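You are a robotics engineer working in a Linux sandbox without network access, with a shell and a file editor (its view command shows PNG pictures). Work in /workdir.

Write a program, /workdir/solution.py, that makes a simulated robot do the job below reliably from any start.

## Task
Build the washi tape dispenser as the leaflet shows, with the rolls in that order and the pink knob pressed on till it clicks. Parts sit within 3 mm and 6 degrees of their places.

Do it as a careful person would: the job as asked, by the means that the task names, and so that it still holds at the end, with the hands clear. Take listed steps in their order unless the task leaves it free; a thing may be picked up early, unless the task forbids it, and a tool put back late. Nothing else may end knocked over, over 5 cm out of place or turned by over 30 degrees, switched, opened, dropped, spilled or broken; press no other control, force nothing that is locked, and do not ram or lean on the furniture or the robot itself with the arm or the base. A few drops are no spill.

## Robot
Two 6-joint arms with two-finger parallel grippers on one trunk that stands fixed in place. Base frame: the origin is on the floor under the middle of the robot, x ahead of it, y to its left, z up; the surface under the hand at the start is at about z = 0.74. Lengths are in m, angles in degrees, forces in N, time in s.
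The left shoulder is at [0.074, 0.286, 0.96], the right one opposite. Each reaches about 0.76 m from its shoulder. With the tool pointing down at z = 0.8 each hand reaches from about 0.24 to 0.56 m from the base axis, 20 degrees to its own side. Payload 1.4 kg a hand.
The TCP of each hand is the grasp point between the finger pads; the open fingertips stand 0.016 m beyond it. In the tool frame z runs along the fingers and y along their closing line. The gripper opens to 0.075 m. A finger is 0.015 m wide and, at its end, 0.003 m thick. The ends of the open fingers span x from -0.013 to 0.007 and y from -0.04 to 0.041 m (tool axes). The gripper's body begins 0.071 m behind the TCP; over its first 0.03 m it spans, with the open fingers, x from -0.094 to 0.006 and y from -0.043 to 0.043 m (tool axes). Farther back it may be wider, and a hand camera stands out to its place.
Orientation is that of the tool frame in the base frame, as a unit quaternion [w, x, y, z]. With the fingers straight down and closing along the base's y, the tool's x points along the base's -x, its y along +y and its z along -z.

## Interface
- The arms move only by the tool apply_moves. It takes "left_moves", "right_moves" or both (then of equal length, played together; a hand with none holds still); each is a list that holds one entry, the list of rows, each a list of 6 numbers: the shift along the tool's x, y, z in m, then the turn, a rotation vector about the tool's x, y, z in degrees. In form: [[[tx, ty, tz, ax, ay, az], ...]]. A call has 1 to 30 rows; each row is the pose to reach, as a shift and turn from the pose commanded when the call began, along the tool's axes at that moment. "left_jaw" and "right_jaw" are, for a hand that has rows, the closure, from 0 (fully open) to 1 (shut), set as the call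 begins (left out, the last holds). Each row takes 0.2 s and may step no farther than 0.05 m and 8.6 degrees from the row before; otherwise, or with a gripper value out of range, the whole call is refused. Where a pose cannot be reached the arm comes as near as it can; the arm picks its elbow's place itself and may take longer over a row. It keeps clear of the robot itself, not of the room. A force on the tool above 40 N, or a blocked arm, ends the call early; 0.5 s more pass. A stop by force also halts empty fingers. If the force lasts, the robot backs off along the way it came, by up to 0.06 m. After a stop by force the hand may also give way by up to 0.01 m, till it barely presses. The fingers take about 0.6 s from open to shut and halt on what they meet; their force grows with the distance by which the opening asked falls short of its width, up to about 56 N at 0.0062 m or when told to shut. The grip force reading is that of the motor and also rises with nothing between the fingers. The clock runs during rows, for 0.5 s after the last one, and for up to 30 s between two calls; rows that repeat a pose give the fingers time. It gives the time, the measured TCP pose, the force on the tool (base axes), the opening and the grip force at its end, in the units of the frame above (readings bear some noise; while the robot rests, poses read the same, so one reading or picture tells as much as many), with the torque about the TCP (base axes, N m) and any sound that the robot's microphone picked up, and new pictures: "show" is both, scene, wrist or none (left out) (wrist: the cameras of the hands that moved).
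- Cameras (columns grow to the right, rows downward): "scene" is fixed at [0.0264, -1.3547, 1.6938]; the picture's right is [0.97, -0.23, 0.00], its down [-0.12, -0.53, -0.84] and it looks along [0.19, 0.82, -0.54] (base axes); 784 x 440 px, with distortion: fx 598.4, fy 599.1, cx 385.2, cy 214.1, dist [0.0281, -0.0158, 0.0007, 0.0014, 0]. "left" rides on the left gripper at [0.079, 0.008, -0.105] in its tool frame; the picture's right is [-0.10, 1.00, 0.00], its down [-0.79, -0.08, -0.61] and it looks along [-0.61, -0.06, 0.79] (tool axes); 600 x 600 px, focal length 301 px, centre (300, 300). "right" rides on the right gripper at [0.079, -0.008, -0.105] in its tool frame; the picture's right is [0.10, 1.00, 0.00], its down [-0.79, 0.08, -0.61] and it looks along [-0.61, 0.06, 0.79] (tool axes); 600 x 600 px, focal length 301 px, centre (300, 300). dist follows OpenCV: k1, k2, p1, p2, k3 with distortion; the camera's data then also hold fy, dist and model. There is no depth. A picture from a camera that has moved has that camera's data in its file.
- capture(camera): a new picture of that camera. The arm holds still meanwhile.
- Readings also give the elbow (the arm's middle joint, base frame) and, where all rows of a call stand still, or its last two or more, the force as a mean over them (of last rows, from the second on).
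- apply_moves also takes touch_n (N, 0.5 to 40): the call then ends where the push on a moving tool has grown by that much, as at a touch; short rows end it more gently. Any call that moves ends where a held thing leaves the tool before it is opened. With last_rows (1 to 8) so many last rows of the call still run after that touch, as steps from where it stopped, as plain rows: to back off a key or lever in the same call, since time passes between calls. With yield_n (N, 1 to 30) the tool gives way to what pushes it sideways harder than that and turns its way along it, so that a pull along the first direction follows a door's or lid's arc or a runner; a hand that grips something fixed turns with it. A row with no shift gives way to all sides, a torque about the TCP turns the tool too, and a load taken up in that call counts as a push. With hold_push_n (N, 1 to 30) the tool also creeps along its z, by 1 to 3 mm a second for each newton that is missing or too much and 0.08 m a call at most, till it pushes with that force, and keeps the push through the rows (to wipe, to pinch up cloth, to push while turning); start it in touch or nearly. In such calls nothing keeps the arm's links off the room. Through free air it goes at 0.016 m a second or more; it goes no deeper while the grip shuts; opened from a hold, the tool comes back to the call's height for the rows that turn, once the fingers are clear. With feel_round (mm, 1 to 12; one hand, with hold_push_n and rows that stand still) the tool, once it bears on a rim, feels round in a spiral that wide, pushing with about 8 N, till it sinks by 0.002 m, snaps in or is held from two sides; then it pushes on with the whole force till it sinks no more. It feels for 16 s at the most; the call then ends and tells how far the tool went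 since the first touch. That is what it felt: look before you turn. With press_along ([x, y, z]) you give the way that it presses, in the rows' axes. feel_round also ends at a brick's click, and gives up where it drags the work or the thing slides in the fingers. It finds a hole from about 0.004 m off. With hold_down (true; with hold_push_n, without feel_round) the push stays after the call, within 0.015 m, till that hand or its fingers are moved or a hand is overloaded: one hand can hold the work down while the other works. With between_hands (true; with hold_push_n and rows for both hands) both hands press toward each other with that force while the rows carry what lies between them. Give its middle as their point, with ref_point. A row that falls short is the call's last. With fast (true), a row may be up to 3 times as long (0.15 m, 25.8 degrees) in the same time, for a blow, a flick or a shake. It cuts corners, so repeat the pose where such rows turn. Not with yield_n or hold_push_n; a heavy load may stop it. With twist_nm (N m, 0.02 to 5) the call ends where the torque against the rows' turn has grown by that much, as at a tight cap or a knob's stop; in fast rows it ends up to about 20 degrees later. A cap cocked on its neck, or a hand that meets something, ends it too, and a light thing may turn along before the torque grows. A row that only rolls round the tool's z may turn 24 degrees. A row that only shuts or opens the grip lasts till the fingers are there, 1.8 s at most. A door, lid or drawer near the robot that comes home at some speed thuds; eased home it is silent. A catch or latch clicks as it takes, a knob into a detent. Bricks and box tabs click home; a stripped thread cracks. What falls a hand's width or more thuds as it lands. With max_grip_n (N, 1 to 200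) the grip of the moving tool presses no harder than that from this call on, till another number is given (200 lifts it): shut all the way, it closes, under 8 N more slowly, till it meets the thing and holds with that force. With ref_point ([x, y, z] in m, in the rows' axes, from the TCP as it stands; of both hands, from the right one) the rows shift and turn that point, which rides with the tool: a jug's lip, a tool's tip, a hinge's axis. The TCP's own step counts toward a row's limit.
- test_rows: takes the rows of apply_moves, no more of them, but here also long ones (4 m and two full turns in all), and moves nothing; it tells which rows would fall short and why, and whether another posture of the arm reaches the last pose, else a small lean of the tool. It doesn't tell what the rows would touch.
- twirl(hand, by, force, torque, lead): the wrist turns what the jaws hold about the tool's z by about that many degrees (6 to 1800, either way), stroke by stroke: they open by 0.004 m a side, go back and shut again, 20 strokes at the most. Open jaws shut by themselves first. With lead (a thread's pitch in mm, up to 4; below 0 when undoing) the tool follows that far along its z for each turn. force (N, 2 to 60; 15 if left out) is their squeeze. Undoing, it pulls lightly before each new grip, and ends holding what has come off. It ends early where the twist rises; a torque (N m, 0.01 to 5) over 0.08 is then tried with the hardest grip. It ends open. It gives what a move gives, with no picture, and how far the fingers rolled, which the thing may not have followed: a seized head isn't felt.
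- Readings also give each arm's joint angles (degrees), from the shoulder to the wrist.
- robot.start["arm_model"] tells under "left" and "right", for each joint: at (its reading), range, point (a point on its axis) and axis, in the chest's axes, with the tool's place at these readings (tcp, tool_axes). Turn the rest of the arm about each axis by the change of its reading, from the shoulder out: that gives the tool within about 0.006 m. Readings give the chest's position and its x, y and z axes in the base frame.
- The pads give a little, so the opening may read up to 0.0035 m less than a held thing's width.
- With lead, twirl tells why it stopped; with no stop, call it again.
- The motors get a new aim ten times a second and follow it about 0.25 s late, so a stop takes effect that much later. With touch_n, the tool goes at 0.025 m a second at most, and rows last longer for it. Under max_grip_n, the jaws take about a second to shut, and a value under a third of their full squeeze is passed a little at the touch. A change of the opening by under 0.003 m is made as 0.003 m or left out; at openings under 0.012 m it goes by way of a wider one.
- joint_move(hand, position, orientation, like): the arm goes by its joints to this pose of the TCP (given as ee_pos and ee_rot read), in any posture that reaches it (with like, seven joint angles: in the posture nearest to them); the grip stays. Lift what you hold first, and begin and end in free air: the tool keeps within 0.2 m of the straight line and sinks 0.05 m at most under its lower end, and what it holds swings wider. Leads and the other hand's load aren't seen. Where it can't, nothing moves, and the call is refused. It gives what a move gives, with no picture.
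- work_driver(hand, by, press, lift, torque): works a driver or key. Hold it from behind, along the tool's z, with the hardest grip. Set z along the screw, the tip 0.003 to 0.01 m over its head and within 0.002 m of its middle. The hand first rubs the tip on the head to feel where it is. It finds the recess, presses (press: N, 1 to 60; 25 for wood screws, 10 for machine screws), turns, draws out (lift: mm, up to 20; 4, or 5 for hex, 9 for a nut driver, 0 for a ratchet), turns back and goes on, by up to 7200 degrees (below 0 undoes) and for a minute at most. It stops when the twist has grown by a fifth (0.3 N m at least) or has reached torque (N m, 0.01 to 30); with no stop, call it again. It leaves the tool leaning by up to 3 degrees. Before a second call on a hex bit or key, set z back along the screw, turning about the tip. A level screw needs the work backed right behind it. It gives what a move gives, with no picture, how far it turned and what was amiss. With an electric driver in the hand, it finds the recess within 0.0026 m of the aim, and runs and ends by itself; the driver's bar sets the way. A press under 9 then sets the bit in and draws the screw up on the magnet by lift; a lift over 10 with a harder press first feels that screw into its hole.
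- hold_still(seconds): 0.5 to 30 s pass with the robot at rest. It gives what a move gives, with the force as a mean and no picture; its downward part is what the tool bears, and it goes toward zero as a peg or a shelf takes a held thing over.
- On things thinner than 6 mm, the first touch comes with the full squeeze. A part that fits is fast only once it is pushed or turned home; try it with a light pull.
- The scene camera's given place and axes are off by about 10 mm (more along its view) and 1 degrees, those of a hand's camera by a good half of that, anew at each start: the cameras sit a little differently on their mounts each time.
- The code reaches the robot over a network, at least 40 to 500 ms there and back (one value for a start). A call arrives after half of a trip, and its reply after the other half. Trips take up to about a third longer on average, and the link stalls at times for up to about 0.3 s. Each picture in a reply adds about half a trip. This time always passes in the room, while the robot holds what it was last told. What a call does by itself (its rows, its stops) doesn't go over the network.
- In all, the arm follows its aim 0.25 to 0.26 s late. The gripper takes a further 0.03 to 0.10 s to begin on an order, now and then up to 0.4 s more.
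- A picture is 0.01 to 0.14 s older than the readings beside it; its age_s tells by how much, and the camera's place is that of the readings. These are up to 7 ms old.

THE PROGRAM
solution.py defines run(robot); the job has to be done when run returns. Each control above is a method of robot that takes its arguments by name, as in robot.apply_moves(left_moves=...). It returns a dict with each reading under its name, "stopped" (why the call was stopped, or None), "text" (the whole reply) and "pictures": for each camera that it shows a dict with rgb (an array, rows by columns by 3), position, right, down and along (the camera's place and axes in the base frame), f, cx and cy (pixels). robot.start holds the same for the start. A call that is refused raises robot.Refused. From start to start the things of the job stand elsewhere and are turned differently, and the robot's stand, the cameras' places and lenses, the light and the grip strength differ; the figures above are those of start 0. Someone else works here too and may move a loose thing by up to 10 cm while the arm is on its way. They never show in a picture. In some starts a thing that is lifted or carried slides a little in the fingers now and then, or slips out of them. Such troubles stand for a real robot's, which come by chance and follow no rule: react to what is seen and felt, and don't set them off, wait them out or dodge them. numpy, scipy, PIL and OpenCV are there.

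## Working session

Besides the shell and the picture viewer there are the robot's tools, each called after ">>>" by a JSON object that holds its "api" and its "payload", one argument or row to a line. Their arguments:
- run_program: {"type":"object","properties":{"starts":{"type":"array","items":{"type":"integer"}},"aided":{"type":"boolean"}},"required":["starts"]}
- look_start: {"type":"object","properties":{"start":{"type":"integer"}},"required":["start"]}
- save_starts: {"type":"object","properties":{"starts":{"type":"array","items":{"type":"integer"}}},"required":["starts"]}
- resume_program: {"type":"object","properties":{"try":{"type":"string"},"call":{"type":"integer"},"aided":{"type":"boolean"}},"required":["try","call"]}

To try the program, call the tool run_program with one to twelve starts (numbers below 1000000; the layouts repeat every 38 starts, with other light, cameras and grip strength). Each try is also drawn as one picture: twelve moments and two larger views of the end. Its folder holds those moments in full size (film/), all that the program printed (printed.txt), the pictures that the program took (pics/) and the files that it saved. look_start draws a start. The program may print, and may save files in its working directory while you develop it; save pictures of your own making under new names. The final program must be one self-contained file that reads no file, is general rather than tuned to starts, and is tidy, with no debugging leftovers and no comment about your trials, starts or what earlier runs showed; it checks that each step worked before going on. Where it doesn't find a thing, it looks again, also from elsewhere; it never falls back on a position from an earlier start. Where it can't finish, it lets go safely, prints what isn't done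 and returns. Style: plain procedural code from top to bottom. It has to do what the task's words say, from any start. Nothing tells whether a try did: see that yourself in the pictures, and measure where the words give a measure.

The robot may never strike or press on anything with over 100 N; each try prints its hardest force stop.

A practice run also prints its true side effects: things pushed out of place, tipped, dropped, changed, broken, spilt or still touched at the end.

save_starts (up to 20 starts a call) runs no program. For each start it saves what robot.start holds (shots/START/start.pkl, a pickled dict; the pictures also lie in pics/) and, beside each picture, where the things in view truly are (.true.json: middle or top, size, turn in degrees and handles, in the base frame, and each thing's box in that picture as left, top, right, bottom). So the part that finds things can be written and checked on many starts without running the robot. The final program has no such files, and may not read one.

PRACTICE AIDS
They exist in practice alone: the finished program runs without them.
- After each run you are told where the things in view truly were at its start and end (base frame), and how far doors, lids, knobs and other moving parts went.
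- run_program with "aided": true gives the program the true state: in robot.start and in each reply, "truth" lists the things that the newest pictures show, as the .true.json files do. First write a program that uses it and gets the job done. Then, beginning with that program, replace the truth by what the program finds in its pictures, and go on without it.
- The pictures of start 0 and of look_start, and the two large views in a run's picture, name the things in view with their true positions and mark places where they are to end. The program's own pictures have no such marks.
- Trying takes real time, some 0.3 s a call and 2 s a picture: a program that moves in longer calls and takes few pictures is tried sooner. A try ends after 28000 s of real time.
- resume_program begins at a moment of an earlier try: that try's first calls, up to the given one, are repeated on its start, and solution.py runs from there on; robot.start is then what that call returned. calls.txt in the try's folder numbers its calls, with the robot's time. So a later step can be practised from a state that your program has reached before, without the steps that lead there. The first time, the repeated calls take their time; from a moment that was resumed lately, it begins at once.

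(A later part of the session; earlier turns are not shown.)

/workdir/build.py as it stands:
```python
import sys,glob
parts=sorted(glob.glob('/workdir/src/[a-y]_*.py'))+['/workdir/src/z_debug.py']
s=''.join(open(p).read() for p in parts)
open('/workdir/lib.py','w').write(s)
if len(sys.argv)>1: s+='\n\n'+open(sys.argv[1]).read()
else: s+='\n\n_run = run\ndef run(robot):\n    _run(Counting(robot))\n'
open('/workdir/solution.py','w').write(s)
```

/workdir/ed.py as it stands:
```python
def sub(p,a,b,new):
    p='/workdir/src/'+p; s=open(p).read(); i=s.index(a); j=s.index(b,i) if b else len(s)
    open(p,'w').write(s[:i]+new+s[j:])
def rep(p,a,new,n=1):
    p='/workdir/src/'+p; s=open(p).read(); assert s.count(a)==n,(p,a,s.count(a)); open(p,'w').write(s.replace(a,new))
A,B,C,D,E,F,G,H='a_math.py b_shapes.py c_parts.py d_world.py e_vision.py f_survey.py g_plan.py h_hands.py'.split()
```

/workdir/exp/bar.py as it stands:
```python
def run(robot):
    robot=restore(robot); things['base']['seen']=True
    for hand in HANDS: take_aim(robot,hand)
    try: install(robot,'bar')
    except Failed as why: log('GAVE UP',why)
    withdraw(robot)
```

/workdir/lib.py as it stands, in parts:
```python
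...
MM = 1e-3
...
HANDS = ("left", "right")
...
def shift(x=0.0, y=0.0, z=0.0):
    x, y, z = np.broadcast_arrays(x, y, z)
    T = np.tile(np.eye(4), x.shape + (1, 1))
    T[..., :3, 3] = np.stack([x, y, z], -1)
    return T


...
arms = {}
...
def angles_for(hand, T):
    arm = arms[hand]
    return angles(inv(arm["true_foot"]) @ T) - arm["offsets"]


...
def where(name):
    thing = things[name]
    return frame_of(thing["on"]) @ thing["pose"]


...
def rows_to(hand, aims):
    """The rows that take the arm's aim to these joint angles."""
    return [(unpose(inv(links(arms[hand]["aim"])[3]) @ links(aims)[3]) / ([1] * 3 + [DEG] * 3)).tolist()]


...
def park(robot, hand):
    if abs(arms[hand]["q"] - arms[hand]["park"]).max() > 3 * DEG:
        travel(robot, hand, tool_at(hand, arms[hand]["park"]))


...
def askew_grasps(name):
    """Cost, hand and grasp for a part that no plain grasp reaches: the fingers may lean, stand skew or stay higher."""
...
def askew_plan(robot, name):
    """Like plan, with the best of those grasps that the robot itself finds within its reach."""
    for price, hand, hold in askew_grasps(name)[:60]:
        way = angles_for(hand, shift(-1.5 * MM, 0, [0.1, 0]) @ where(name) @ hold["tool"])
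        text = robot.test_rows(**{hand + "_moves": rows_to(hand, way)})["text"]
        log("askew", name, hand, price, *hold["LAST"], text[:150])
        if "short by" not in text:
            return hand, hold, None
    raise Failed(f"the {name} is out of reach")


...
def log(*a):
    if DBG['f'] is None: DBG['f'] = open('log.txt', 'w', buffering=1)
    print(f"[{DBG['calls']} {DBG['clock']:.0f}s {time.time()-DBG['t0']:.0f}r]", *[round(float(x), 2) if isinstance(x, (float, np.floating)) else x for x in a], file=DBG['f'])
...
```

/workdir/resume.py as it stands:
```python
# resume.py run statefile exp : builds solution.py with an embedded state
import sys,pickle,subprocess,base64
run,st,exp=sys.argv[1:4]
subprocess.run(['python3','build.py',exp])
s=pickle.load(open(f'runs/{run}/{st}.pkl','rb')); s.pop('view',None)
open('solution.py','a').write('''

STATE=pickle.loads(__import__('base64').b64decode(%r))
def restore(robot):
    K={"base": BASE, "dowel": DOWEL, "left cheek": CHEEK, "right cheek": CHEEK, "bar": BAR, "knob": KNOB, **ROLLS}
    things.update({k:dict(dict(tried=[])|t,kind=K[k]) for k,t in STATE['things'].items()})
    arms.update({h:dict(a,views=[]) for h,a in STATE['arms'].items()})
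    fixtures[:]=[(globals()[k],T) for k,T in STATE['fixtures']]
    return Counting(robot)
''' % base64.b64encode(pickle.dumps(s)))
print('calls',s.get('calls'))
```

```bash
cd /workdir && grep -h "askew\|FAILED\|at grasp\|width" runs/038_*/log.txt | cut -c1-260 | head -12
```

```text
[3 0s 10r] askew bar right 5.56 33.5 14 15 0.0 -0.6 right hand would fall short: row 1, 2 (row 1: the arm would meet the other arm; short by 0.096 m and 52.0 degrees; no clear posture reaches the last p
[4 0s 10r] askew bar left 5.95 33.5 14 15 6.0 2.39 left hand would fall short: row 2 (row 2: the arm would meet the robot's body; short by 0.013 m and 0.0 degrees; no clear posture reaches the last pos
[5 0s 10r] askew bar right 6.52 33.5 14 15 3.0 -0.54 right hand would fall short: row 1, 2 (row 1: the arm would meet the other arm; short by 0.095 m and 52.0 degrees; no clear posture reaches the last p
[6 0s 11r] askew bar right 6.54 33.5 14 15 6.0 1.05 right hand would fall short: row 1, 2 (row 1: the arm would meet the other arm; short by 0.095 m and 52.0 degrees; no clear posture reaches the last p
[7 0s 11r] askew bar right 6.71 28.0 14 25 0.0 -0.82 right hand would fall short: row 1, 2 (row 1: the arm would meet the other arm; short by 0.092 m and 47.0 degrees; no clear posture reaches the last p
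[8 0s 12r] askew bar left 6.77 28.0 14 25 0.0 -0.9 left hand would fall short: row 2 (row 2: the arm would meet the robot's body; short by 0.089 m and 0.0 degrees; no clear posture reaches the last pos
[9 0s 12r] askew bar right 7.31 28.0 14 35 0.0 -0.38 right hand would fall short: row 1, 2 (row 1: the arm would meet the other arm; short by 0.085 m and 41.0 degrees; no clear posture reaches the last p
[10 0s 12r] askew bar left 7.34 28.0 14 25 3.0 -0.37 left hand would fall short: row 2 (row 2: the arm would meet the robot's body; short by 0.087 m and 0.0 degrees; no clear posture reaches the last pos
[11 0s 13r] askew bar right 7.51 28.0 14 25 3.0 -0.58 right hand would fall short: row 1, 2 (row 1: the arm would meet the other arm; short by 0.091 m and 47.0 degrees; no clear posture reaches the last p
[12 0s 13r] askew bar left 7.58 28.0 14 35 0.0 -0.72 left hand would fall short: row 2 (row 2: the arm would meet the robot's body; short by 0.094 m and 0.0 degrees; another posture of the arm reaches th
[13 0s 13r] askew bar left 7.76 28.0 14 35 0.0 -0.38 left hand would fall short: row 2 (row 2: the arm would meet the robot's body; short by 0.096 m and 1.0 degrees; another posture of the arm reaches th
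[14 0s 13r] askew bar left 8.11 33.5 14 25 3.0 -1.25 every row is in reach
```

```bash
cd /workdir && grep -h "every row\|FAILED\|at grasp\|width\|TEXT" runs/038_*/log.txt | cut -c1-200 | head -12; grep -h "askew" runs/038_*/log.txt | sed -n '30,60p' | cut -c1-170 | grep "bar right"; grep -h "would fall short" runs/038_*/log.txt | head -1 | cut -c1-50
```

```text
[14 0s 13r] askew bar left 8.11 33.5 14 25 3.0 -1.25 every row is in reach
[18 689s 23r] FAILED the bar lies the other way round
[81 692s 50r] FAILED the bar is out of reach
[144 702s 75r] FAILED the bar is out of reach
[206 702s 98r] FAILED the bar is out of reach
[268 702s 122r] FAILED the bar is out of reach
[330 702s 148r] FAILED the bar is out of reach
[392 702s 171r] FAILED the bar is out of reach
[454 702s 193r] FAILED the bar is out of reach
[516 702s 214r] FAILED the bar is out of reach
[578 702s 231r] FAILED the bar is out of reach
[640 702s 249r] FAILED the bar is out of reach
[41 692s 39r] askew bar right 4.38 28.0 14 0 3.0 0.26 right hand would fall short: row 1, 2 (row 1: the arm would meet the other arm; short by 0.228 m and 41.0 degrees; n
[42 692s 39r] askew bar right 4.42 28.0 8 15 3.0 1.99 right hand would fall short: row 1, 2 (row 1: the arm would meet the other arm; short by 0.216 m and 32.0 degrees; n
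[44 692s 39r] askew bar right 4.6 33.5 8 0 0.0 -1.84 right hand would fall short: row 1, 2 (row 1: the arm would meet the other arm; short by 0.226 m and 39.0 degrees; no
[46 692s 40r] askew bar right 4.65 33.5 14 0 3.0 -0.19 right hand would fall short: row 1, 2 (row 1: the arm would meet the other arm; short by 0.182 m and 35.0 degrees; 
[47 692s 40r] askew bar right 4.66 33.5 14 0 6.0 1.63 right hand would fall short: row 1, 2 (row 1: the arm would meet the other arm; short by 0.164 m and 31.0 degrees; n
[49 692s 41r] askew bar right 4.71 33.5 14 0 6.0 1.63 right hand would fall short: row 1, 2 (row 1: the arm would meet the other arm; short by 0.226 m and 40.0 degrees; n
[53 692s 42r] askew bar right 5.05 28.0 8 15 0.0 -0.85 right hand would fall short: row 1, 2 (row 1: the arm would meet the other arm; short by 0.216 m and 32.0 degrees; 
[57 692s 43r] askew bar right 5.23 33.5 14 0 6.0 0.44 right hand would fall short: row 1, 2 (row 1: the arm would meet the other arm; short by 0.206 m and 36.0 degrees; n
[58 692s 43r] askew bar right 5.23 28.0 14 0 6.0 1.9 right hand would fall short: row 1, 2 (row 1: the arm would meet the other arm; short by 0.244 m and 45.0 degrees; no
[59 692s 44r] askew bar right 5.33 33.5 14 0 6.0 0.44 right hand would fall short: row 1, 2 (row 1: the arm would meet the other arm; short by 0.266 m and 44.0 degrees; n
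[62 692s 45r] askew bar right 5.35 28.0 0 25 0.0 -0.85 right hand would fall short: row 1, 2 (row 1: the arm would meet the other arm; short by 0.236 m and 30.0 degrees; 
[64 692s 45r] askew bar right 5.43 28.0 8 15 6.0 1.99 right hand would fall short: row 1, 2 (row 1: the arm would meet the other arm; short by 0.216 m and 32.0 degrees; n
[66 692s 46r] askew bar right 5.5 28.0 8 15 6.0 2.46 right hand would fall short: row 1, 2 (row 1: the arm would meet the other arm; short by 0.236 m and 36.0 degrees; no
[3 0s 10r] askew bar right 5.56 33.5 14 15 0.0 -0.
```

```bash
cd /workdir && python3 - <<'E'
exec(open('/workdir/ed.py').read())
sub(G,'''    for price, hand, hold in askew_grasps(name)[:60]:''','''        log("askew"''','''    for hand in HANDS:
        park(robot, hand)
    for price, hand, hold in askew_grasps(name)[:80]:
        before, there = angles_for(hand, shift([0.03, -MM], 0, [0.07, 0]) @ where(name) @ hold["tool"])
        way = np.vstack([np.linspace(arms[hand]["aim"], before, 6)[1:], there])
        text = robot.test_rows(**{hand + "_moves": rows_to(hand, way)})["text"]
''')
E
python3 resume.py 031_start6 state344 exp/bar.py
```

```text
calls None
```

>>> {"api": "resume_program", "payload": {
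  "try": "031_start6",
  "call": 344
}}

```text
start 6: the program ran to its end; ended at 948 s after 578 calls; force stops 0; side effects: none; picture: runs/039_start6/film.png
truly, at the start (base frame, m): dispenser cheek middle [0.29, 0.15, 0.773], turned -90.0 degrees; dispenser cheek middle [0.29, -0.19, 0.773], turned -90.0 degrees; patterned roll middle [0.463, -0.35, 0.753], turned -159.0 degrees; patterned roll middle [0.496, 0.136, 0.753], turned -124.0 degrees; patterned roll middle [0.354, -0.262, 0.753], turned -111.0 degrees; patterned roll middle [0.502, 0.322, 0.753], turned -45.0 degrees; patterned roll middle [0.523, -0.154, 0.753], turned -111.0 degrees; patterned roll middle [0.241, 0.214, 0.753], turned -170.0 degrees; dowel middle [0.263, -0.019, 0.767], turned 0.0 degrees; tear bar middle [0.192, 0.006, 0.747], turned -91.0 degrees; end knob middle [0.235, -0.181, 0.755], turned -90.0 degrees; taping board middle [0.38, -0.02, 0.751], turned -90.0 degrees; dispenser base middle [0.426, -0.02, 0.76], turned -90.0 degrees
truly, at the end (base frame, m): dispenser cheek middle [0.441, 0.052, 0.777], turned -90.0 degrees; dispenser cheek middle [0.441, -0.093, 0.777], turned -90.0 degrees; patterned roll middle [0.44, 0.032, 0.784], turned -1.0 degrees; patterned roll middle [0.439, 0.011, 0.784], turned -1.0 degrees; patterned roll middle [0.441, -0.01, 0.784], turned -2.0 degrees; patterned roll middle [0.439, -0.031, 0.784], turned 0.0 degrees; patterned roll middle [0.44, -0.052, 0.784], turned 179.0 degrees; patterned roll middle [0.441, -0.072, 0.784], turned 0.0 degrees; dowel middle [0.441, -0.017, 0.783], turned 0.0 degrees; tear bar middle [0.176, 0.005, 0.747], turned -74.0 degrees; end knob middle [0.44, -0.109, 0.783], turned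 0.0 degrees
```

```bash
cd /workdir && grep -h "askew\|FAILED\|at grasp\|width\|TEXT\|plan" runs/039_*/log.txt | sed 's/hand would fall short//; s/the arm would meet//' | cut -c1-130 | head -50
```

```text
[2 0s 4r] plan bar left 0 inf 5.09 [295. 255. 760.   0.   0.   0.]
[5 685s 10r] askew bar right 5.56 33.5 14 15 0.0 -0.6 right : row 6 (row 6:  the robot's body; short by 0.033 m and 0.0 degrees; n
[6 685s 11r] askew bar left 5.95 33.5 14 15 6.0 2.39 left : row 6 (row 6:  the robot's body; short by 0.005 m and 0.0 degrees; no 
[7 685s 11r] askew bar right 6.52 33.5 14 15 3.0 -0.54 right : row 6 (row 6:  the robot's body; short by 0.033 m and 0.0 degrees; 
[8 685s 11r] askew bar right 6.54 33.5 14 15 6.0 1.05 right : row 6 (row 6:  the robot's body; short by 0.033 m and 0.0 degrees; n
[9 685s 11r] askew bar right 6.71 28.0 14 25 0.0 -0.82 right : row 6 (row 6:  the robot's body; short by 0.028 m and 0.0 degrees; 
[10 685s 11r] askew bar left 6.77 28.0 14 25 0.0 -0.9 left : row 6 (row 6:  the robot's body; short by 0.005 m and 0.0 degrees; no
[11 685s 11r] askew bar right 7.31 28.0 14 35 0.0 -0.38 right : row 6 (row 6:  the robot's body; short by 0.015 m and 0.0 degrees;
[12 685s 12r] askew bar left 7.34 28.0 14 25 3.0 -0.37 left : row 6 (row 6:  the robot's body; short by 0.005 m and 0.0 degrees; n
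[13 685s 12r] askew bar right 7.51 28.0 14 25 3.0 -0.58 right : row 6 (row 6:  the robot's body; short by 0.028 m and 0.0 degrees;
[14 685s 12r] askew bar left 7.58 28.0 14 35 0.0 -0.72 every row is in reach
[17 692s 15r] FAILED the bar lies the other way round
[20 694s 20r] plan bar left 0 inf 5.09 [295. 255. 760.   0.   0.   0.]
[22 701s 25r] askew bar right 3.42 33.5 14 0 3.0 2.33 right : row 6 (row 6:  the robot's body; short by 0.031 m and 0.0 degrees; n
[23 701s 25r] askew bar left 3.48 28.0 14 0 0.0 0.04 left : row 6 (row 6:  the robot's body; short by 0.02 m and 0.0 degrees; no c
[24 701s 26r] askew bar right 3.56 28.0 14 0 0.0 -0.07 right : row 6 (row 6:  the robot's body; short by 0.024 m and 0.0 degrees; 
[25 701s 26r] askew bar left 3.59 28.0 14 0 3.0 1.84 left : row 6 (row 6:  the robot's body; short by 0.02 m and 0.0 degrees; no c
[26 701s 26r] askew bar right 3.59 28.0 14 0 3.0 1.86 right : row 6 (row 6:  the robot's body; short by 0.024 m and 0.0 degrees; n
[27 701s 26r] askew bar right 3.77 33.5 14 0 0.0 -0.38 right : row 6 (row 6:  the robot's body; short by 0.031 m and 0.0 degrees; 
[28 701s 26r] askew bar left 3.77 33.5 14 0 3.0 1.38 left : row 6 (row 6:  the robot's body; short by 0.026 m and 0.0 degrees; no 
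[29 701s 26r] askew bar right 3.82 33.5 14 0 3.0 1.27 right : row 6 (row 6:  the robot's body; short by 0.031 m and 0.0 degrees; n
[30 701s 27r] askew bar right 4.27 33.5 14 0 6.0 2.89 right : row 6 (row 6:  the robot's body; short by 0.031 m and 0.0 degrees; n
[31 701s 27r] askew bar left 4.31 28.0 14 0 6.0 2.77 left : row 6 (row 6:  the robot's body; short by 0.02 m and 0.0 degrees; no c
[32 701s 27r] askew bar right 4.31 28.0 14 0 6.0 2.77 right : row 6 (row 6:  the robot's body; short by 0.024 m and 0.0 degrees; n
[33 701s 27r] askew bar right 4.38 33.5 14 0 6.0 2.54 right : row 6 (row 6:  the robot's body; short by 0.031 m and 0.0 degrees; n
[34 701s 27r] askew bar left 4.43 33.5 14 0 6.0 2.34 left : row 6 (row 6:  the robot's body; short by 0.024 m and 0.0 degrees; no 
[35 701s 28r] askew bar left 4.48 33.5 14 0 3.0 0.03 left : row 6 (row 6:  the robot's body; short by 0.024 m and 0.0 degrees; no 
[36 701s 28r] askew bar right 4.59 33.5 14 0 3.0 -0.07 right : row 6 (row 6:  the robot's body; short by 0.032 m and 0.0 degrees; 
[37 701s 28r] askew bar left 4.67 33.5 14 0 6.0 1.61 left : row 6 (row 6:  the robot's body; short by 0.024 m and 0.0 degrees; no 
[38 701s 28r] askew bar right 4.71 33.5 14 0 6.0 1.63 right : row 6 (row 6:  the robot's body; short by 0.031 m and 0.0 degrees; n
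[39 701s 28r] askew bar left 4.72 33.5 14 0 6.0 1.49 left : row 6 (row 6:  the robot's body; short by 0.022 m and 0.0 degrees; no 
[40 701s 28r] askew bar right 4.92 28.0 8 15 0.0 -0.51 right : row 6 (row 6:  the robot's body; short by 0.032 m and 0.0 degrees; 
[41 701s 29r] askew bar left 4.94 33.5 14 0 0.0 -1.62 left : row 6 (row 6:  the robot's body; short by 0.027 m and 0.0 degrees; no
[42 701s 29r] askew bar right 5.07 33.5 14 0 0.0 -1.73 right : row 6 (row 6:  the robot's body; short by 0.031 m and 0.0 degrees; 
[43 701s 29r] askew bar left 5.08 28.0 14 15 0.0 -0.14 left : row 6 (row 6:  the robot's body; short by 0.016 m and 0.0 degrees; n
[44 701s 29r] askew bar left 5.16 28.0 8 15 0.0 -0.88 left : row 6 (row 6:  the robot's body; short by 0.026 m and 0.0 degrees; no
[45 701s 29r] askew bar right 5.16 28.0 14 15 0.0 -0.25 right : row 6 (row 6:  the robot's body; short by 0.022 m and 0.0 degrees;
[46 701s 30r] askew bar left 5.22 28.0 8 15 3.0 0.41 left : row 6 (row 6:  the robot's body; short by 0.026 m and 0.0 degrees; no 
[47 701s 30r] askew bar right 5.23 28.0 8 15 3.0 0.54 right : row 6 (row 6:  the robot's body; short by 0.032 m and 0.0 degrees; n
[48 701s 30r] askew bar right 5.53 33.5 14 15 3.0 0.79 right : row 6 (row 6:  the robot's body; short by 0.029 m and 0.0 degrees; 
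[49 701s 30r] askew bar left 5.55 28.0 8 15 6.0 1.9 left : row 6 (row 6:  the robot's body; short by 0.026 m and 0.0 degrees; no c
[50 701s 30r] askew bar right 5.57 28.0 8 15 6.0 2.08 right : row 6 (row 6:  the robot's body; short by 0.032 m and 0.0 degrees; n
[51 701s 30r] askew bar left 5.57 28.0 14 15 3.0 0.96 left : row 6 (row 6:  the robot's body; short by 0.006 m and 0.0 degrees; no
[52 701s 31r] askew bar right 5.6 28.0 14 15 3.0 0.66 right : row 6 (row 6:  the robot's body; short by 0.022 m and 0.0 degrees; n
[53 701s 31r] askew bar left 5.67 28.0 14 15 3.0 0.52 left : row 6 (row 6:  the robot's body; short by 0.016 m and 0.0 degrees; no
[54 701s 31r] askew bar left 5.81 33.5 14 0 3.0 -1.51 left : row 6 (row 6:  the robot's body; short by 0.022 m and 0.0 degrees; no
[55 701s 31r] askew bar left 5.94 28.0 14 15 6.0 2.24 left : row 6 (row 6:  the robot's body; short by 0.016 m and 0.0 degrees; no
[56 701s 31r] askew bar right 6.01 28.0 14 15 6.0 2.03 right : row 6 (row 6:  the robot's body; short by 0.022 m and 0.0 degrees; 
[57 701s 31r] askew bar right 6.08 33.5 14 15 6.0 1.95 right : row 6 (row 6:  the robot's body; short by 0.016 m and 0.0 degrees; 
[58 701s 32r] askew bar right 6.18 28.0 14 15 3.0 0.05 right : row 6 (row 6:  the robot's body; short by 0.013 m and 0.0 degrees; 
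```

```bash
cd /workdir && grep -h "every row\|FAILED\|at grasp\|width\|TEXT\|measure bar" runs/039_*/log.txt | cut -c1-130 | head -24
```

```text
[14 685s 12r] askew bar left 7.58 28.0 14 35 0.0 -0.72 every row is in reach
[17 692s 15r] measure bar 0.96 1.0 1.0 [-0.28  8.38  0.18] [-0.63  0.79 -0.2 ]
[17 692s 15r] FAILED the bar lies the other way round
[80 701s 36r] askew bar left 7.6 28.0 14 25 3.0 -0.71 every row is in reach
[83 712s 39r] measure bar 0.87 0.99 1.0 [ 0.65 -2.09  0.23] [-0.38  0.02  0.94]
[86 715s 42r] at grasp [-0.08  0.66 -9.17 -0.31  0.03 -0.54]
[86 715s 42r] FAILED the fingers do not get round the bar
[132 724s 59r] askew bar left 8.1 28.0 8 35 6.0 1.53 every row is in reach
[135 734s 63r] measure bar 0.98 0.97 0.93 [ 1.16 -2.61 -0.33] [1.7  0.18 0.21]
[136 735s 64r] TEXT left ["left hand out of reach, approached as far as the arm can: row 3 (row 3: the arm would meet the robot's 
[137 735s 64r] FAILED out of reach
[173 746s 80r] askew bar right 8.89 28.0 14 35 6.0 0.25 every row is in reach
[176 754s 83r] measure bar 1.0 1.0 1.0 [ 0.6   1.65 -0.46] [-1.18 -2.23  0.19]
[177 756s 83r] TEXT right ["right hand out of reach, approached as far as the arm can: row 2 (row 2: the arm would meet the robot'
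[178 756s 84r] FAILED out of reach
[235 765s 103r] askew bar left 8.8 28.0 8 45 6.0 1.18 every row is in reach
[239 776s 108r] measure bar 1.0 0.98 0.99 [-1.31 -0.62  0.69] [ 0.54  2.22 -0.25]
[240 777s 108r] TEXT left ["left hand out of reach, approached as far as the arm can: row 2 (row 2: the arm would meet the robot's
[241 777s 109r] FAILED out of reach
[307 787s 131r] askew bar right 9.8 28.0 8 45 6.0 -0.27 every row is in reach
[310 798s 135r] measure bar 1.0 0.89 1.0 [ 0.74 -0.67 -0.4 ] [-0.54 -1.56  0.22]
[313 801s 138r] at grasp [ 1.17  1.91 -3.35 -0.46  0.57 -0.11]
[314 804s 141r] width 0.0 28.0
[314 804s 141r] FAILED the fingers missed the bar
```

```bash
cd /workdir && python3 build.py && wc -l src/*.py solution.py && cat build.py && cat lg.sh
```

```text
   117 src/a_math.py
   137 src/b_shapes.py
   119 src/c_parts.py
   288 src/d_world.py
   249 src/e_vision.py
   220 src/f_survey.py
   174 src/g_plan.py
   547 src/h_hands.py
    39 src/z_debug.py
  1895 solution.py
  3785 total
import sys,glob
parts=sorted(glob.glob('/workdir/src/[a-y]_*.py'))+['/workdir/src/z_debug.py']
s=''.join(open(p).read() for p in parts)
open('/workdir/lib.py','w').write(s)
if len(sys.argv)>1: s+='\n\n'+open(sys.argv[1]).read()
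else: s+='\n\n_run = run\ndef run(robot):\n    _run(Counting(robot))\n'
open('/workdir/solution.py','w').write(s)
#!/bin/bash
# lg.sh run... : short digest
for r in "$@"; do for d in /workdir/runs/${r}_*; do echo "== $(basename $d) $(tail -1 $d/log.txt | cut -c1-22)"; grep "FAILED\|GAVE\|TEXT" $d/log.txt | cut -c1-170 | head -${N:-14}; echo "downs: $(grep ' down ' $d/log.txt | grep -v 'set down' | awk '{printf "%s ", substr($5,1,3)}') pecks $(grep -c peck $d/log.txt) dowel $(grep -c 'dowel at' $d/log.txt)"; cat $d/printed.txt | tail -5; done; done
```

```bash
cd /workdir && cat src/g_plan.py src/c_parts.py
```

```text
# ---------------------------------------------------------------- choosing grasps

PLAY, RELAY_COST = 14 * MM, 2.5


def reach_cost(hand, tools, approach):
    """Grows as the arm nears its limits at these tool poses or at the start of their approach; inf beyond them."""
    ends = np.array([tools, shift(*approach) @ tools])
    q = angles_for(hand, ends)
    spare = leeway(hand, q).min(0)
    cost = 4 * np.exp(-np.maximum(spare, 0) / 7) + 0.15 * ((q[0] / [2, 9, 9, 2, 1, 2]) ** 2).sum(-1)
    return np.where((spare > 0) & (tools[..., 2, 2] < -0.2), cost, np.inf)


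def hold_costs(hand, what, poses, scene, approach, play, least_gap=0.0):
    """For each pose of a part and each of its grasps: the cost of holding it so, and the tool's pose.

    The fingers need play beyond the part's width.
    """
    costs, chosen = [], []
    for hold in what["grasps"]:
        tools = poses[:, None] @ what["symmetries"] @ hold["tool"]
        cost = reach_cost(hand, tools, approach)
        order = np.argsort(cost, 1)[:, :8 if len(poses) == 1 else 3]
        tools, cost = np.take_along_axis(tools, order[..., None, None], 1), np.take_along_axis(cost, order, 1)
        able = np.isfinite(cost)
        if able.any():
            gap = arm_clearance(hand, angles_for(hand, tools[able]), min(hold["width"] + play, FULL_OPENING), scene)
            cost[able] += np.where(gap > least_gap, 3 * np.exp(-np.maximum(gap, least_gap) / (3 * MM)), np.inf)
        best = np.arange(len(poses)), cost.argmin(1)
        costs.append(cost[best])
        chosen.append(tools[best])
    return np.stack(costs, 1), np.stack(chosen, 1)


def best_hold(hand, name, T, hold, approach=UP, play=PLAY):
    """The easiest tool pose for this grasp of the part at T, among those that its symmetry allows."""
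    what = dict(things[name]["kind"], grasps=[hold])
    cost, tools = hold_costs(hand, what, T[None], hindrances(name, T), approach, play, -3 * MM)
    if not np.isfinite(cost[0, 0]):
        raise Failed("no room for the hand")
    return tools[0, 0]


def hindrances(name, T):
    """The scene for a hand that holds a part at T; the rolls in the pockets give way to the fingers."""
    among_rolls = name in ROLLS and np.linalg.norm((inv(where("base")) @ T - GOALS[name])[:3, 3]) < 0.01
    return room(name, *[key for key in ROLLS if among_rolls and things[key]["on"] == "base"])


def resting_places(name, way):
    """Poses at which a part may be set down: on the board, with the most room around, and clear of a way at the base."""
    what, scene = things[name]["kind"], room(name)[4:] + [(way, where("base")), (way, shift(z=-0.02) @ where("base"))]
    grid = np.array([(x, y, BOARD_TOP + 0.012) for x in np.arange(0.28, 0.56, 0.015) for y in np.arange(-0.33, 0.34, 0.015)])
    grid = grid[on_board(grid, -0.001) & on_board(grid + [0.04, 0.04, 0]) & on_board(grid - [0.035, 0.04, 0])]
    spots = []
    for spot in grid[np.argsort(0.12 * abs(grid[:, 1]) - clearance(grid, scene, 0.09))]:
        if len(spots) < 8 and all(np.linalg.norm(spot - other) > 0.05 for other in spots):
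            spots.append(spot)
    rests = np.array([rz(yaw) @ rest for rest, yaws in what["stands"] for yaw in yaws])
    places = products(shift(*np.array(spots)[:, :2].T, BOARD_TOP), rests)
    points = carry(places, what["skin"])
    free = (clearance(points, scene, 0.02).min(1) > 0.012) & on_board(points.reshape(-1, 3)).reshape(len(places), -1).all(1)
    if not free.any():
        raise Failed(f"there is no room to set the {name} down")
    return places[free]


def parking_place(hand, name, hold):
    """Where to leave a part that is held so: lying low and, if that can be, out of the hands' way."""
    for way in (HAND_WAY, AXLE_WAY):
        places = resting_places(name, way)
        costs = hold_costs(hand, dict(things[name]["kind"], grasps=[hold]), places, room(name), UP, PLAY)[0][:, 0] + 60 * places[:, 2, 3]
        if np.isfinite(costs.min()):
            return places[costs.argmin()]
    raise Failed(f"there is no room to set the {name} down")


def askew_grasps(name):
    """Cost, hand and grasp for a part that no plain grasp reaches: the fingers may lean, stand skew or stay higher."""
    what, T, scene = things[name]["kind"], where(name), room(name)[1:]
    found, least = [], np.inf
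    for hold in what["grasps"]:
        plain = T @ what["symmetries"] @ hold["tool"]
        plain = plain[(plain[:, 2, 2] < -0.3) & (abs(plain[:, 2, 1]) < 0.7)]
        tips = shift(*(plain @ shift(z=0.012))[:, :3, 3].T) @ turn(2, np.arctan2(-plain[:, 0, 1], plain[:, 1, 1]))
        leans = (0, 8, 18, 28, 38) if hold["width"] < 0.02 else (0, 8, 14)
        skews = (0, 15, 25, 35, 45) if name == "bar" and abs(hold["tool"][1, 3]) < 0.02 else (0,)
        for lean, skew in product(leans, skews) if len(plain) else ():
            opening = hold["width"] / np.cos(skew * DEG) + 0.012 * np.tan(max(lean, skew) * DEG) + 9 * MM
            twists = products(rz(np.unique([skew, -skew])), rx(np.unique([lean, -lean])))
            for up, hand in product((0, 3 * MM, 6 * MM), HANDS):
                tools = np.concatenate([about(tips, shift(z=up) @ twist) @ plain for twist in twists])
                cost = reach_cost(hand, tools, UP) + (lean + skew) / 10 + up / (3 * MM) + 1.5 * things[name]["tried"].count((hand, lean + skew))
                cost[hand_clearance(tools, opening, fixtures[:1]) < -5 * MM] = np.inf
                able = np.argsort(cost)[:min(12, (cost < least + 8).sum())]
                if len(able):
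                    gap = arm_clearance(hand, angles_for(hand, tools[able]), opening, scene + [(what["solids"], T)] * (name == "bar"))
                    cost = cost[able] + np.where(gap > -9 * MM, 2 * np.exp(-np.maximum(gap, -9 * MM) / (3 * MM)), np.inf)
                    least = min(least, cost.min())
                    found += [(price, hand, dict(hold, tool=inv(T) @ tools[k], aligned=inv(T) @ shift(z=up) @ plain[k % len(plain)], opening=opening,
                                                 retreat=-0.035 * tools[k, :3, 2], key=lean + skew, LAST=(hold["width"] / MM, lean, skew, up / MM, g / MM)))
                              for price, k, g in sorted(zip(cost, able, gap))[:2] if price < np.inf]
    return sorted(found, key=lambda item: item[0])


def askew_plan(robot, name):
    """Like plan, with the best of those grasps that the robot itself finds within its reach."""
    for hand in HANDS:
        park(robot, hand)
    for price, hand, hold in askew_grasps(name)[:80]:
        before, there = angles_for(hand, shift([0.03, -MM], 0, [0.07, 0]) @ where(name) @ hold["tool"])
        way = np.vstack([np.linspace(arms[hand]["aim"], before, 6)[1:], there])
        text = robot.test_rows(**{hand + "_moves": rows_to(hand, way)})["text"]
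        log("askew", name, hand, price, *hold["LAST"], text[:150])
        if "short by" not in text:
            return hand, hold, None
    raise Failed(f"the {name} is out of reach")


def way_out(name, T):
    """How the fingers at T leave a part, and come to it: upward, and backward too if the part stands tall."""
    return UP - 0.035 * T[:3, 2] * (where(name)[2, 3] > BOARD_TOP + 0.055)


def plan(name):
    """The hand and grasp to pick a part with, and where to set it down for a new grasp (None: at its goal), or None."""
    what, goal, scene = things[name]["kind"], where("base") @ GOALS[name], room(name)
    prices = np.array([hold["cost"] for hold in what["grasps"]])
    picks, tools, onward, stops = {}, {}, {}, {hand: [None] * len(prices) for hand in HANDS}
    for hand in HANDS:
        (picks[hand],), (tools[hand],) = hold_costs(hand, what, where(name)[None], scene, UP, PLAY)
        picks[hand] += [0.7 * things[name]["tried"].count((hand, g)) for g in range(len(prices))]
        onward[hand] = hold_costs(hand, what, goal[None], hindrances(name, goal), what["approach"], 3 * MM)[0][0] + prices
        onward[hand][[hand not in what["hands"] or not hold["final"] for hold in what["grasps"]]] = np.inf
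    if all(np.isinf(onward[hand]).all() for hand in HANDS):
        raise Failed(f"the place of the {name} is out of reach")
    if min((picks[hand] + onward[hand]).min() for hand in HANDS) > RELAY_COST:
        places = resting_places(name, AXLE_WAY)
        there = {hand: hold_costs(hand, what, places, scene, UP, PLAY)[0] for hand in HANDS}
        for _ in range(2):
            remaining = RELAY_COST + np.min([(there[hand] + onward[hand]).min(1) for hand in HANDS], 0)
            for hand in HANDS:
                relayed = there[hand] + remaining[:, None] + prices
                for g in np.flatnonzero(relayed.min(0) < onward[hand]):
                    onward[hand][g], stops[hand][g] = relayed[:, g].min(), places[relayed[:, g].argmin()]
    hand = min(HANDS, key=lambda hand: (picks[hand] + onward[hand]).min())
    g = (picks[hand] + onward[hand]).argmin()
    log("plan", name, hand, g, picks[hand][g], onward[hand][g], None if stops[hand][g] is None else unpose(stops[hand][g]) / ([MM] * 3 + [DEG] * 3))
    if not np.isfinite(picks[hand][g] + onward[hand][g]):
        return None
    hold, T = what["grasps"][g], tools[hand][g]
    return hand, dict(hold, tool=inv(where(name)) @ T, opening=hold["width"] + PLAY, retreat=way_out(name, T), key=g), stops[hand][g]


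def shut_in(name):
    """Whether a loose part near the base will be hard to get at once the parts before it are in place."""
    if distance(where(name), where("base")) > 0.22 or where(name)[0, 3] < where("base")[0, 3]:
        return False
    earlier = list(GOALS)[:list(GOALS).index(name)]
    scenes = room(name), room(name, *earlier) + [(things[key]["kind"]["solids"], where("base") @ GOALS[key]) for key in earlier]
    what = things[name]["kind"]
    now, later = [min((hold_costs(hand, what, where(name)[None], scene, UP, PLAY)[0][0] + [hold["cost"] for hold in what["grasps"]]).min()
                      for hand in HANDS) for scene in scenes]
    return later > now + 2 or later == np.inf


def in_the_way(name):
    """The loose parts to move first: those that would be shut in, and those where the dowel or the knob has to pass."""
    loose = [key for key in GOALS if key != name and things[key]["on"] is None and things[key]["pose"] is not None]
    return [key for key in loose if things[key]["tried"] == [] and shut_in(key)
            or name == "dowel" and clearance(carry(where(key), things[key]["kind"]["skin"]), [(AXLE_WAY, where("base"))]).min() < 0]


# ---------------------------------------------------------------- the parts
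# Each has its own frame, with the axes that it has in the finished dispenser: x ahead, y left, z up.

ROLL_COLOURS = dict(red=(150, 41, 38), orange=(190, 95, 39), yellow=(186, 152, 44),
                    green=(60, 109, 53), blue=(60, 97, 152), purple=(92, 54, 117))
PINK = (180, 71, 113)
AXLE_X, AXLE_Z, POCKET_PITCH, CHEEK_Y, SLOT_X, FLOOR_Z = 14.1 * MM, 38.4 * MM, 21 * MM, 73 * MM, -33.05 * MM, 3.8 * MM
SPINS = ry(np.arange(0, 360, 15))
UP = (0, 0, 0.035)


def grasp(frame, width, depth, cost, final=True):
    """Tool pose with the fingertips reaching depth past the frame's origin. Only a final grasp suits the part's goal."""
    return dict(tool=frame @ shift(0.5 * MM, 0, (depth - 16) * MM), width=width * MM, cost=cost, final=final)


def grasps_across(diameter, tip_y, tilts, final=()):
    """Grasps of a drum across its diameter from its -y end; the lowest fingertip corner stays short of tip_y."""
    found = []
    for tilt in tilts:
        corner = 3 * np.cos(tilt * DEG) + 6 * abs(np.sin(tilt * DEG))
        frame = shift(y=(tip_y - corner) * MM) @ rx(-90) @ ry(-tilt)
        found.append(grasp(frame, diameter, 3, abs(tilt - 10) / 60, tilt in final))
    return found


def spare(holds, T, cost, **changes):
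    """The same grasps elsewhere on the part, for bringing it into a better position."""
    return [dict(hold, tool=T @ hold["tool"], cost=cost, final=False, **changes) for hold in holds]


def kind(solids, colour, rests, leans=(), **more):
    """All that is known of a kind of part.

    rests: the poses and yaws in which it may lie about. leans: its turns when it has fallen against something.
    stands: how it may be set down for a new grasp. approach: where it comes to its goal from.
    tenon: the axis along its foot, half the foot's length, the foot's z, its depth and its tilt at entry.
    """
    points = skin(solids, 8 * MM)
    inner = np.random.default_rng(0).uniform(points.min(0), points.max(0), (3000, 3))
    within = [np.all([outside(body, inner) < -1.2 * MM] + [outside(hole, inner) > 2 * MM for hole in body["holes"]], 0)
              for body in solids]
    yaws = np.arange(0, 360, 30 if np.ptp(points) < 0.08 else 6)
    leans = [(shift(z=-carry(T, points)[:, 2].min()) @ T, yaws) for T in leans]
    return dict(solids=solids, colour=colour, rests=rests, leans=leans, skin=points, inner=inner[np.any(within, 0)][:240],
                hollow=colour in ROLL_COLOURS.values(), approach=UP, hands=HANDS) | more


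BASE = kind(
    [solid(box((-50, 50), (-92, 92), (0, 15.8)), WALNUT, box((-40.4, -25.7), (-65.4, 65.4), (3.8, 15.8)),
           *[box((-1.3, 29.5), (y - 5.35, y + 5.35), (3.8, 15.8)) for y in (-73, 73)])]
    + [solid(box(xs, (-64.8, 64.8), (15.8, 25)), WALNUT) for xs in ((-11.7, -5.7), (33.9, 39.9))]
    + [solid(box((-5.7, 33.9), (y - 2, y + 2), (15.8, 27.3)), WALNUT) for y in range(-63, 64, 21)],
    WALNUT, [])

CHEEK = kind(
    [solid(box((-26, 26), (-5, 5), (-22.5, 19.5)), WOOD, drum(10.5, -5, 5)),
     solid(box((-15, 15), (-5, 5), (-33.5, -22.5)), WOOD)],
    WOOD, [(shift(z=34 * MM), range(0, 180, 10)), (shift(z=5 * MM) @ rx(90), range(0, 360, 15))],
    leans=[*rx([30, 65, 115, 150, 180]), *ry([-25, 25]) @ rx(90), ry(90)],
    symmetries=rz([0, 180]), squeeze=45, tenon=(0, 15 * MM, -33.5 * MM, 11 * MM, 9),
    grasps=[grasp(shift(x=-12 * MM * np.sin(t * DEG), z=10 * MM) @ ry(-t) @ DOWN, 10, 8, abs(t - 20) / 60) for t in (-15, 0, 12, 22, 32, 40, 46, 52)]
    + [grasp(shift(y=-2 * s * MM, z=-4 * MM) @ rx(-90 * s) @ rz(90) @ ry(-t), 52, 3 - abs(t) / 12, 1, False)
       for s in (1, -1) for t in (-35, 0, 30, 45, 54)]
    + [grasp(ry(t) @ shift(z=18 * MM) @ DOWN, 10, 5, 2, False) for t in (-135, -90, -45, 45, 90, 135, 180)],
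    stands=[(shift(z=5 * MM) @ rx(90), range(0, 360, 45)), (shift(z=33.5 * MM), range(0, 180, 30))])

ROLLS = {name: kind(
    [solid(drum(22.5, -7.5, 7.5), colour, drum(16.1, -7.5, 7.5)), solid(drum(16.1, -7.5, 7.5), WHITE, drum(14.4, -7.5, 7.5))],
    colour, [(shift(z=7.5 * MM) @ rx(-90), [0]), (shift(z=22.5 * MM), range(0, 180, 15))], leans=rx([-70, -45, -20]),
    symmetries=products(SPINS, rz([0, 180])), squeeze=20, tenon=(0, 0, -22.5 * MM, 11.5 * MM, 0),
    grasps=grasps_across(45, 4.5, (-35, -15, 0, 15, 30, 40, 45, 50, 54)) + [grasp(shift(z=22.5 * MM) @ DOWN, 15, 9, 0)]
    + spare(grasps_across(45, 3, (-30, 0, 25, 40)), shift(z=18.5 * MM), 3, width=11 * MM)
    + spare(grasps_across(45, 6, (75, 90, 110)), shift(), 1),
    stands=[(shift(z=7.5 * MM) @ rx(-90), [0]), (shift(z=22.5 * MM), range(0, 180, 30))])
    for name, colour in ROLL_COLOURS.items()}

DOWEL = kind(
    [solid(drum(*size), WOOD) for size in ((14.3, 75, 92.5), (9.8, -77, 75), (9.8, -81.3, -77, 2), (4.2, -90.5, -81.3), (4.2, -92.5, -90.5, 0.9))],
    WOOD, [(shift(z=21 * MM), range(0, 360, 4)), (shift(z=12 * MM) @ rx(1.5), range(0, 360, 4))], leans=rx([-22, -10, 10, 22]),
    symmetries=SPINS, squeeze=56, approach=(0, 0.18, 0), hands=["left"],
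    grasps=[grasp(shift(y=y * MM) @ rx(-t) @ rz(-90) @ DOWN, 28.6, 5, abs(t - 33) / 10) for t, y in ((25, 91), (33, 89), (42, 88))]
    + [grasp(shift(y=y * MM) @ rx(-t) @ rz(-90) @ DOWN, 19.6, 5, 2, False) for y in (-45, 0, 45) for t in (-25, 0, 35)],
    stands=[(shift(z=12 * MM) @ rx(1.5), range(0, 360, 45))])

KNOB_GRASPS = grasps_across(28.5, 5, (-35, -15, 0, 15, 30, 40, 45, 50, 54), (40, 45, 50, 54))
KNOB = kind(
    [solid(drum(14.25, -8.75, 8.75), PINK)],
    PINK, [(shift(z=8.75 * MM) @ rx(-90), [0]), (shift(z=14.25 * MM), range(0, 180, 15))], leans=rx([-65, -30]),
    symmetries=SPINS, squeeze=56, approach=(0, -0.03, 0), hands=["right"],
    grasps=KNOB_GRASPS + spare(KNOB_GRASPS[::2], rz(180), 0.5) + spare(grasps_across(28.5, 6, (90,)), shift(), 0.5),
    stands=[(shift(z=8.75 * MM) @ rx(-90), [0]), (shift(z=14.25 * MM), range(0, 360, 30))])

BAR_BODY = solid(box((-7, 7), (-65, 65), (-14, 14)), WHITE)
BAR_RIDGE = hull([(x, y, z) for y in (-65, 65) for x, z in ((-2.9, 14), (2.9, 14), (0, 19.5))])
LYING_BAR = [BAR_BODY, solid(BAR_RIDGE, 0.75 * np.array(WHITE))]
BAR = kind(
    [BAR_BODY, dict(solid(BAR_RIDGE, WHITE), shaded=False)],
    WHITE, [(shift(z=14 * MM), range(0, 180, 5)), (shift(z=7 * MM) @ ry(90), range(0, 360, 5))],
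    leans=[ry(50), ry(130), rx(13), *rx([-13, 13]) @ ry(90)],
    symmetries=rz([0, 180]), squeeze=45, tenon=(1, 65 * MM, -14 * MM, 12 * MM, 4),
    grasps=[grasp(shift(y=y * MM, z=9 * MM) @ rx(-t) @ rz(-90) @ DOWN, 14, 5, abs(y) / 50 + abs(t) / 60)
            for y in (-55, -30, 0, 30, 55) for t in (-30, -15, 0, 15, 30, 45, 50, 55)]
    + [grasp(shift(-1 * MM, y * MM, 2.7 * MM) @ ry(90) @ rz(90 * s) @ ry(-t), 33.5, 5, 1, False)
       for y in (0, -40, 40) for s in (1, -1) for t in (-30, -15, 0, 20, 40)]
    + [grasp(ry(90) @ rz(90 * s) @ ry(-t), 28, 3, np.inf, False) for s in (1, -1) for t in (-30, -15, 0)],
    stands=[(shift(z=14 * MM), range(0, 180, 30)), (shift(z=7 * MM) @ ry(90), range(0, 360, 60)), (shift(z=65 * MM) @ rx(90), range(0, 360, 45))])

GOALS = {"left cheek": shift(AXLE_X, CHEEK_Y, AXLE_Z), "right cheek": shift(AXLE_X, -CHEEK_Y, AXLE_Z),
         **{name: shift(AXLE_X, (2.5 - k) * POCKET_PITCH, AXLE_Z) for k, name in enumerate(ROLLS)},
         "dowel": shift(AXLE_X, 3 * MM, AXLE_Z), "knob": shift(AXLE_X, -87.1 * MM, AXLE_Z), "bar": shift(SLOT_X, 0, 17.8 * MM)}

AXLE_WAY = [solid(box((-12, 40), (-150, 310), (20, 80)), BLACK)]
HAND_WAY = AXLE_WAY + [solid(box((-160, 120), (-150, 150), (0, 80)), BLACK)]
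CHEEK_HOLDER = [solid(box((-30, 30), (-15, 15), (-34.5, -22.5)), (60, 68, 80))]
BUMP = [solid(box((-25, 25), (-25, 25), (0, 8)), SLATE)]
DOWEL_RESTS = [solid(box((-16, 16), (y - 6, y + 6), (-21, -6)), (50, 56, 66)) for y in (-50, 50)]
```

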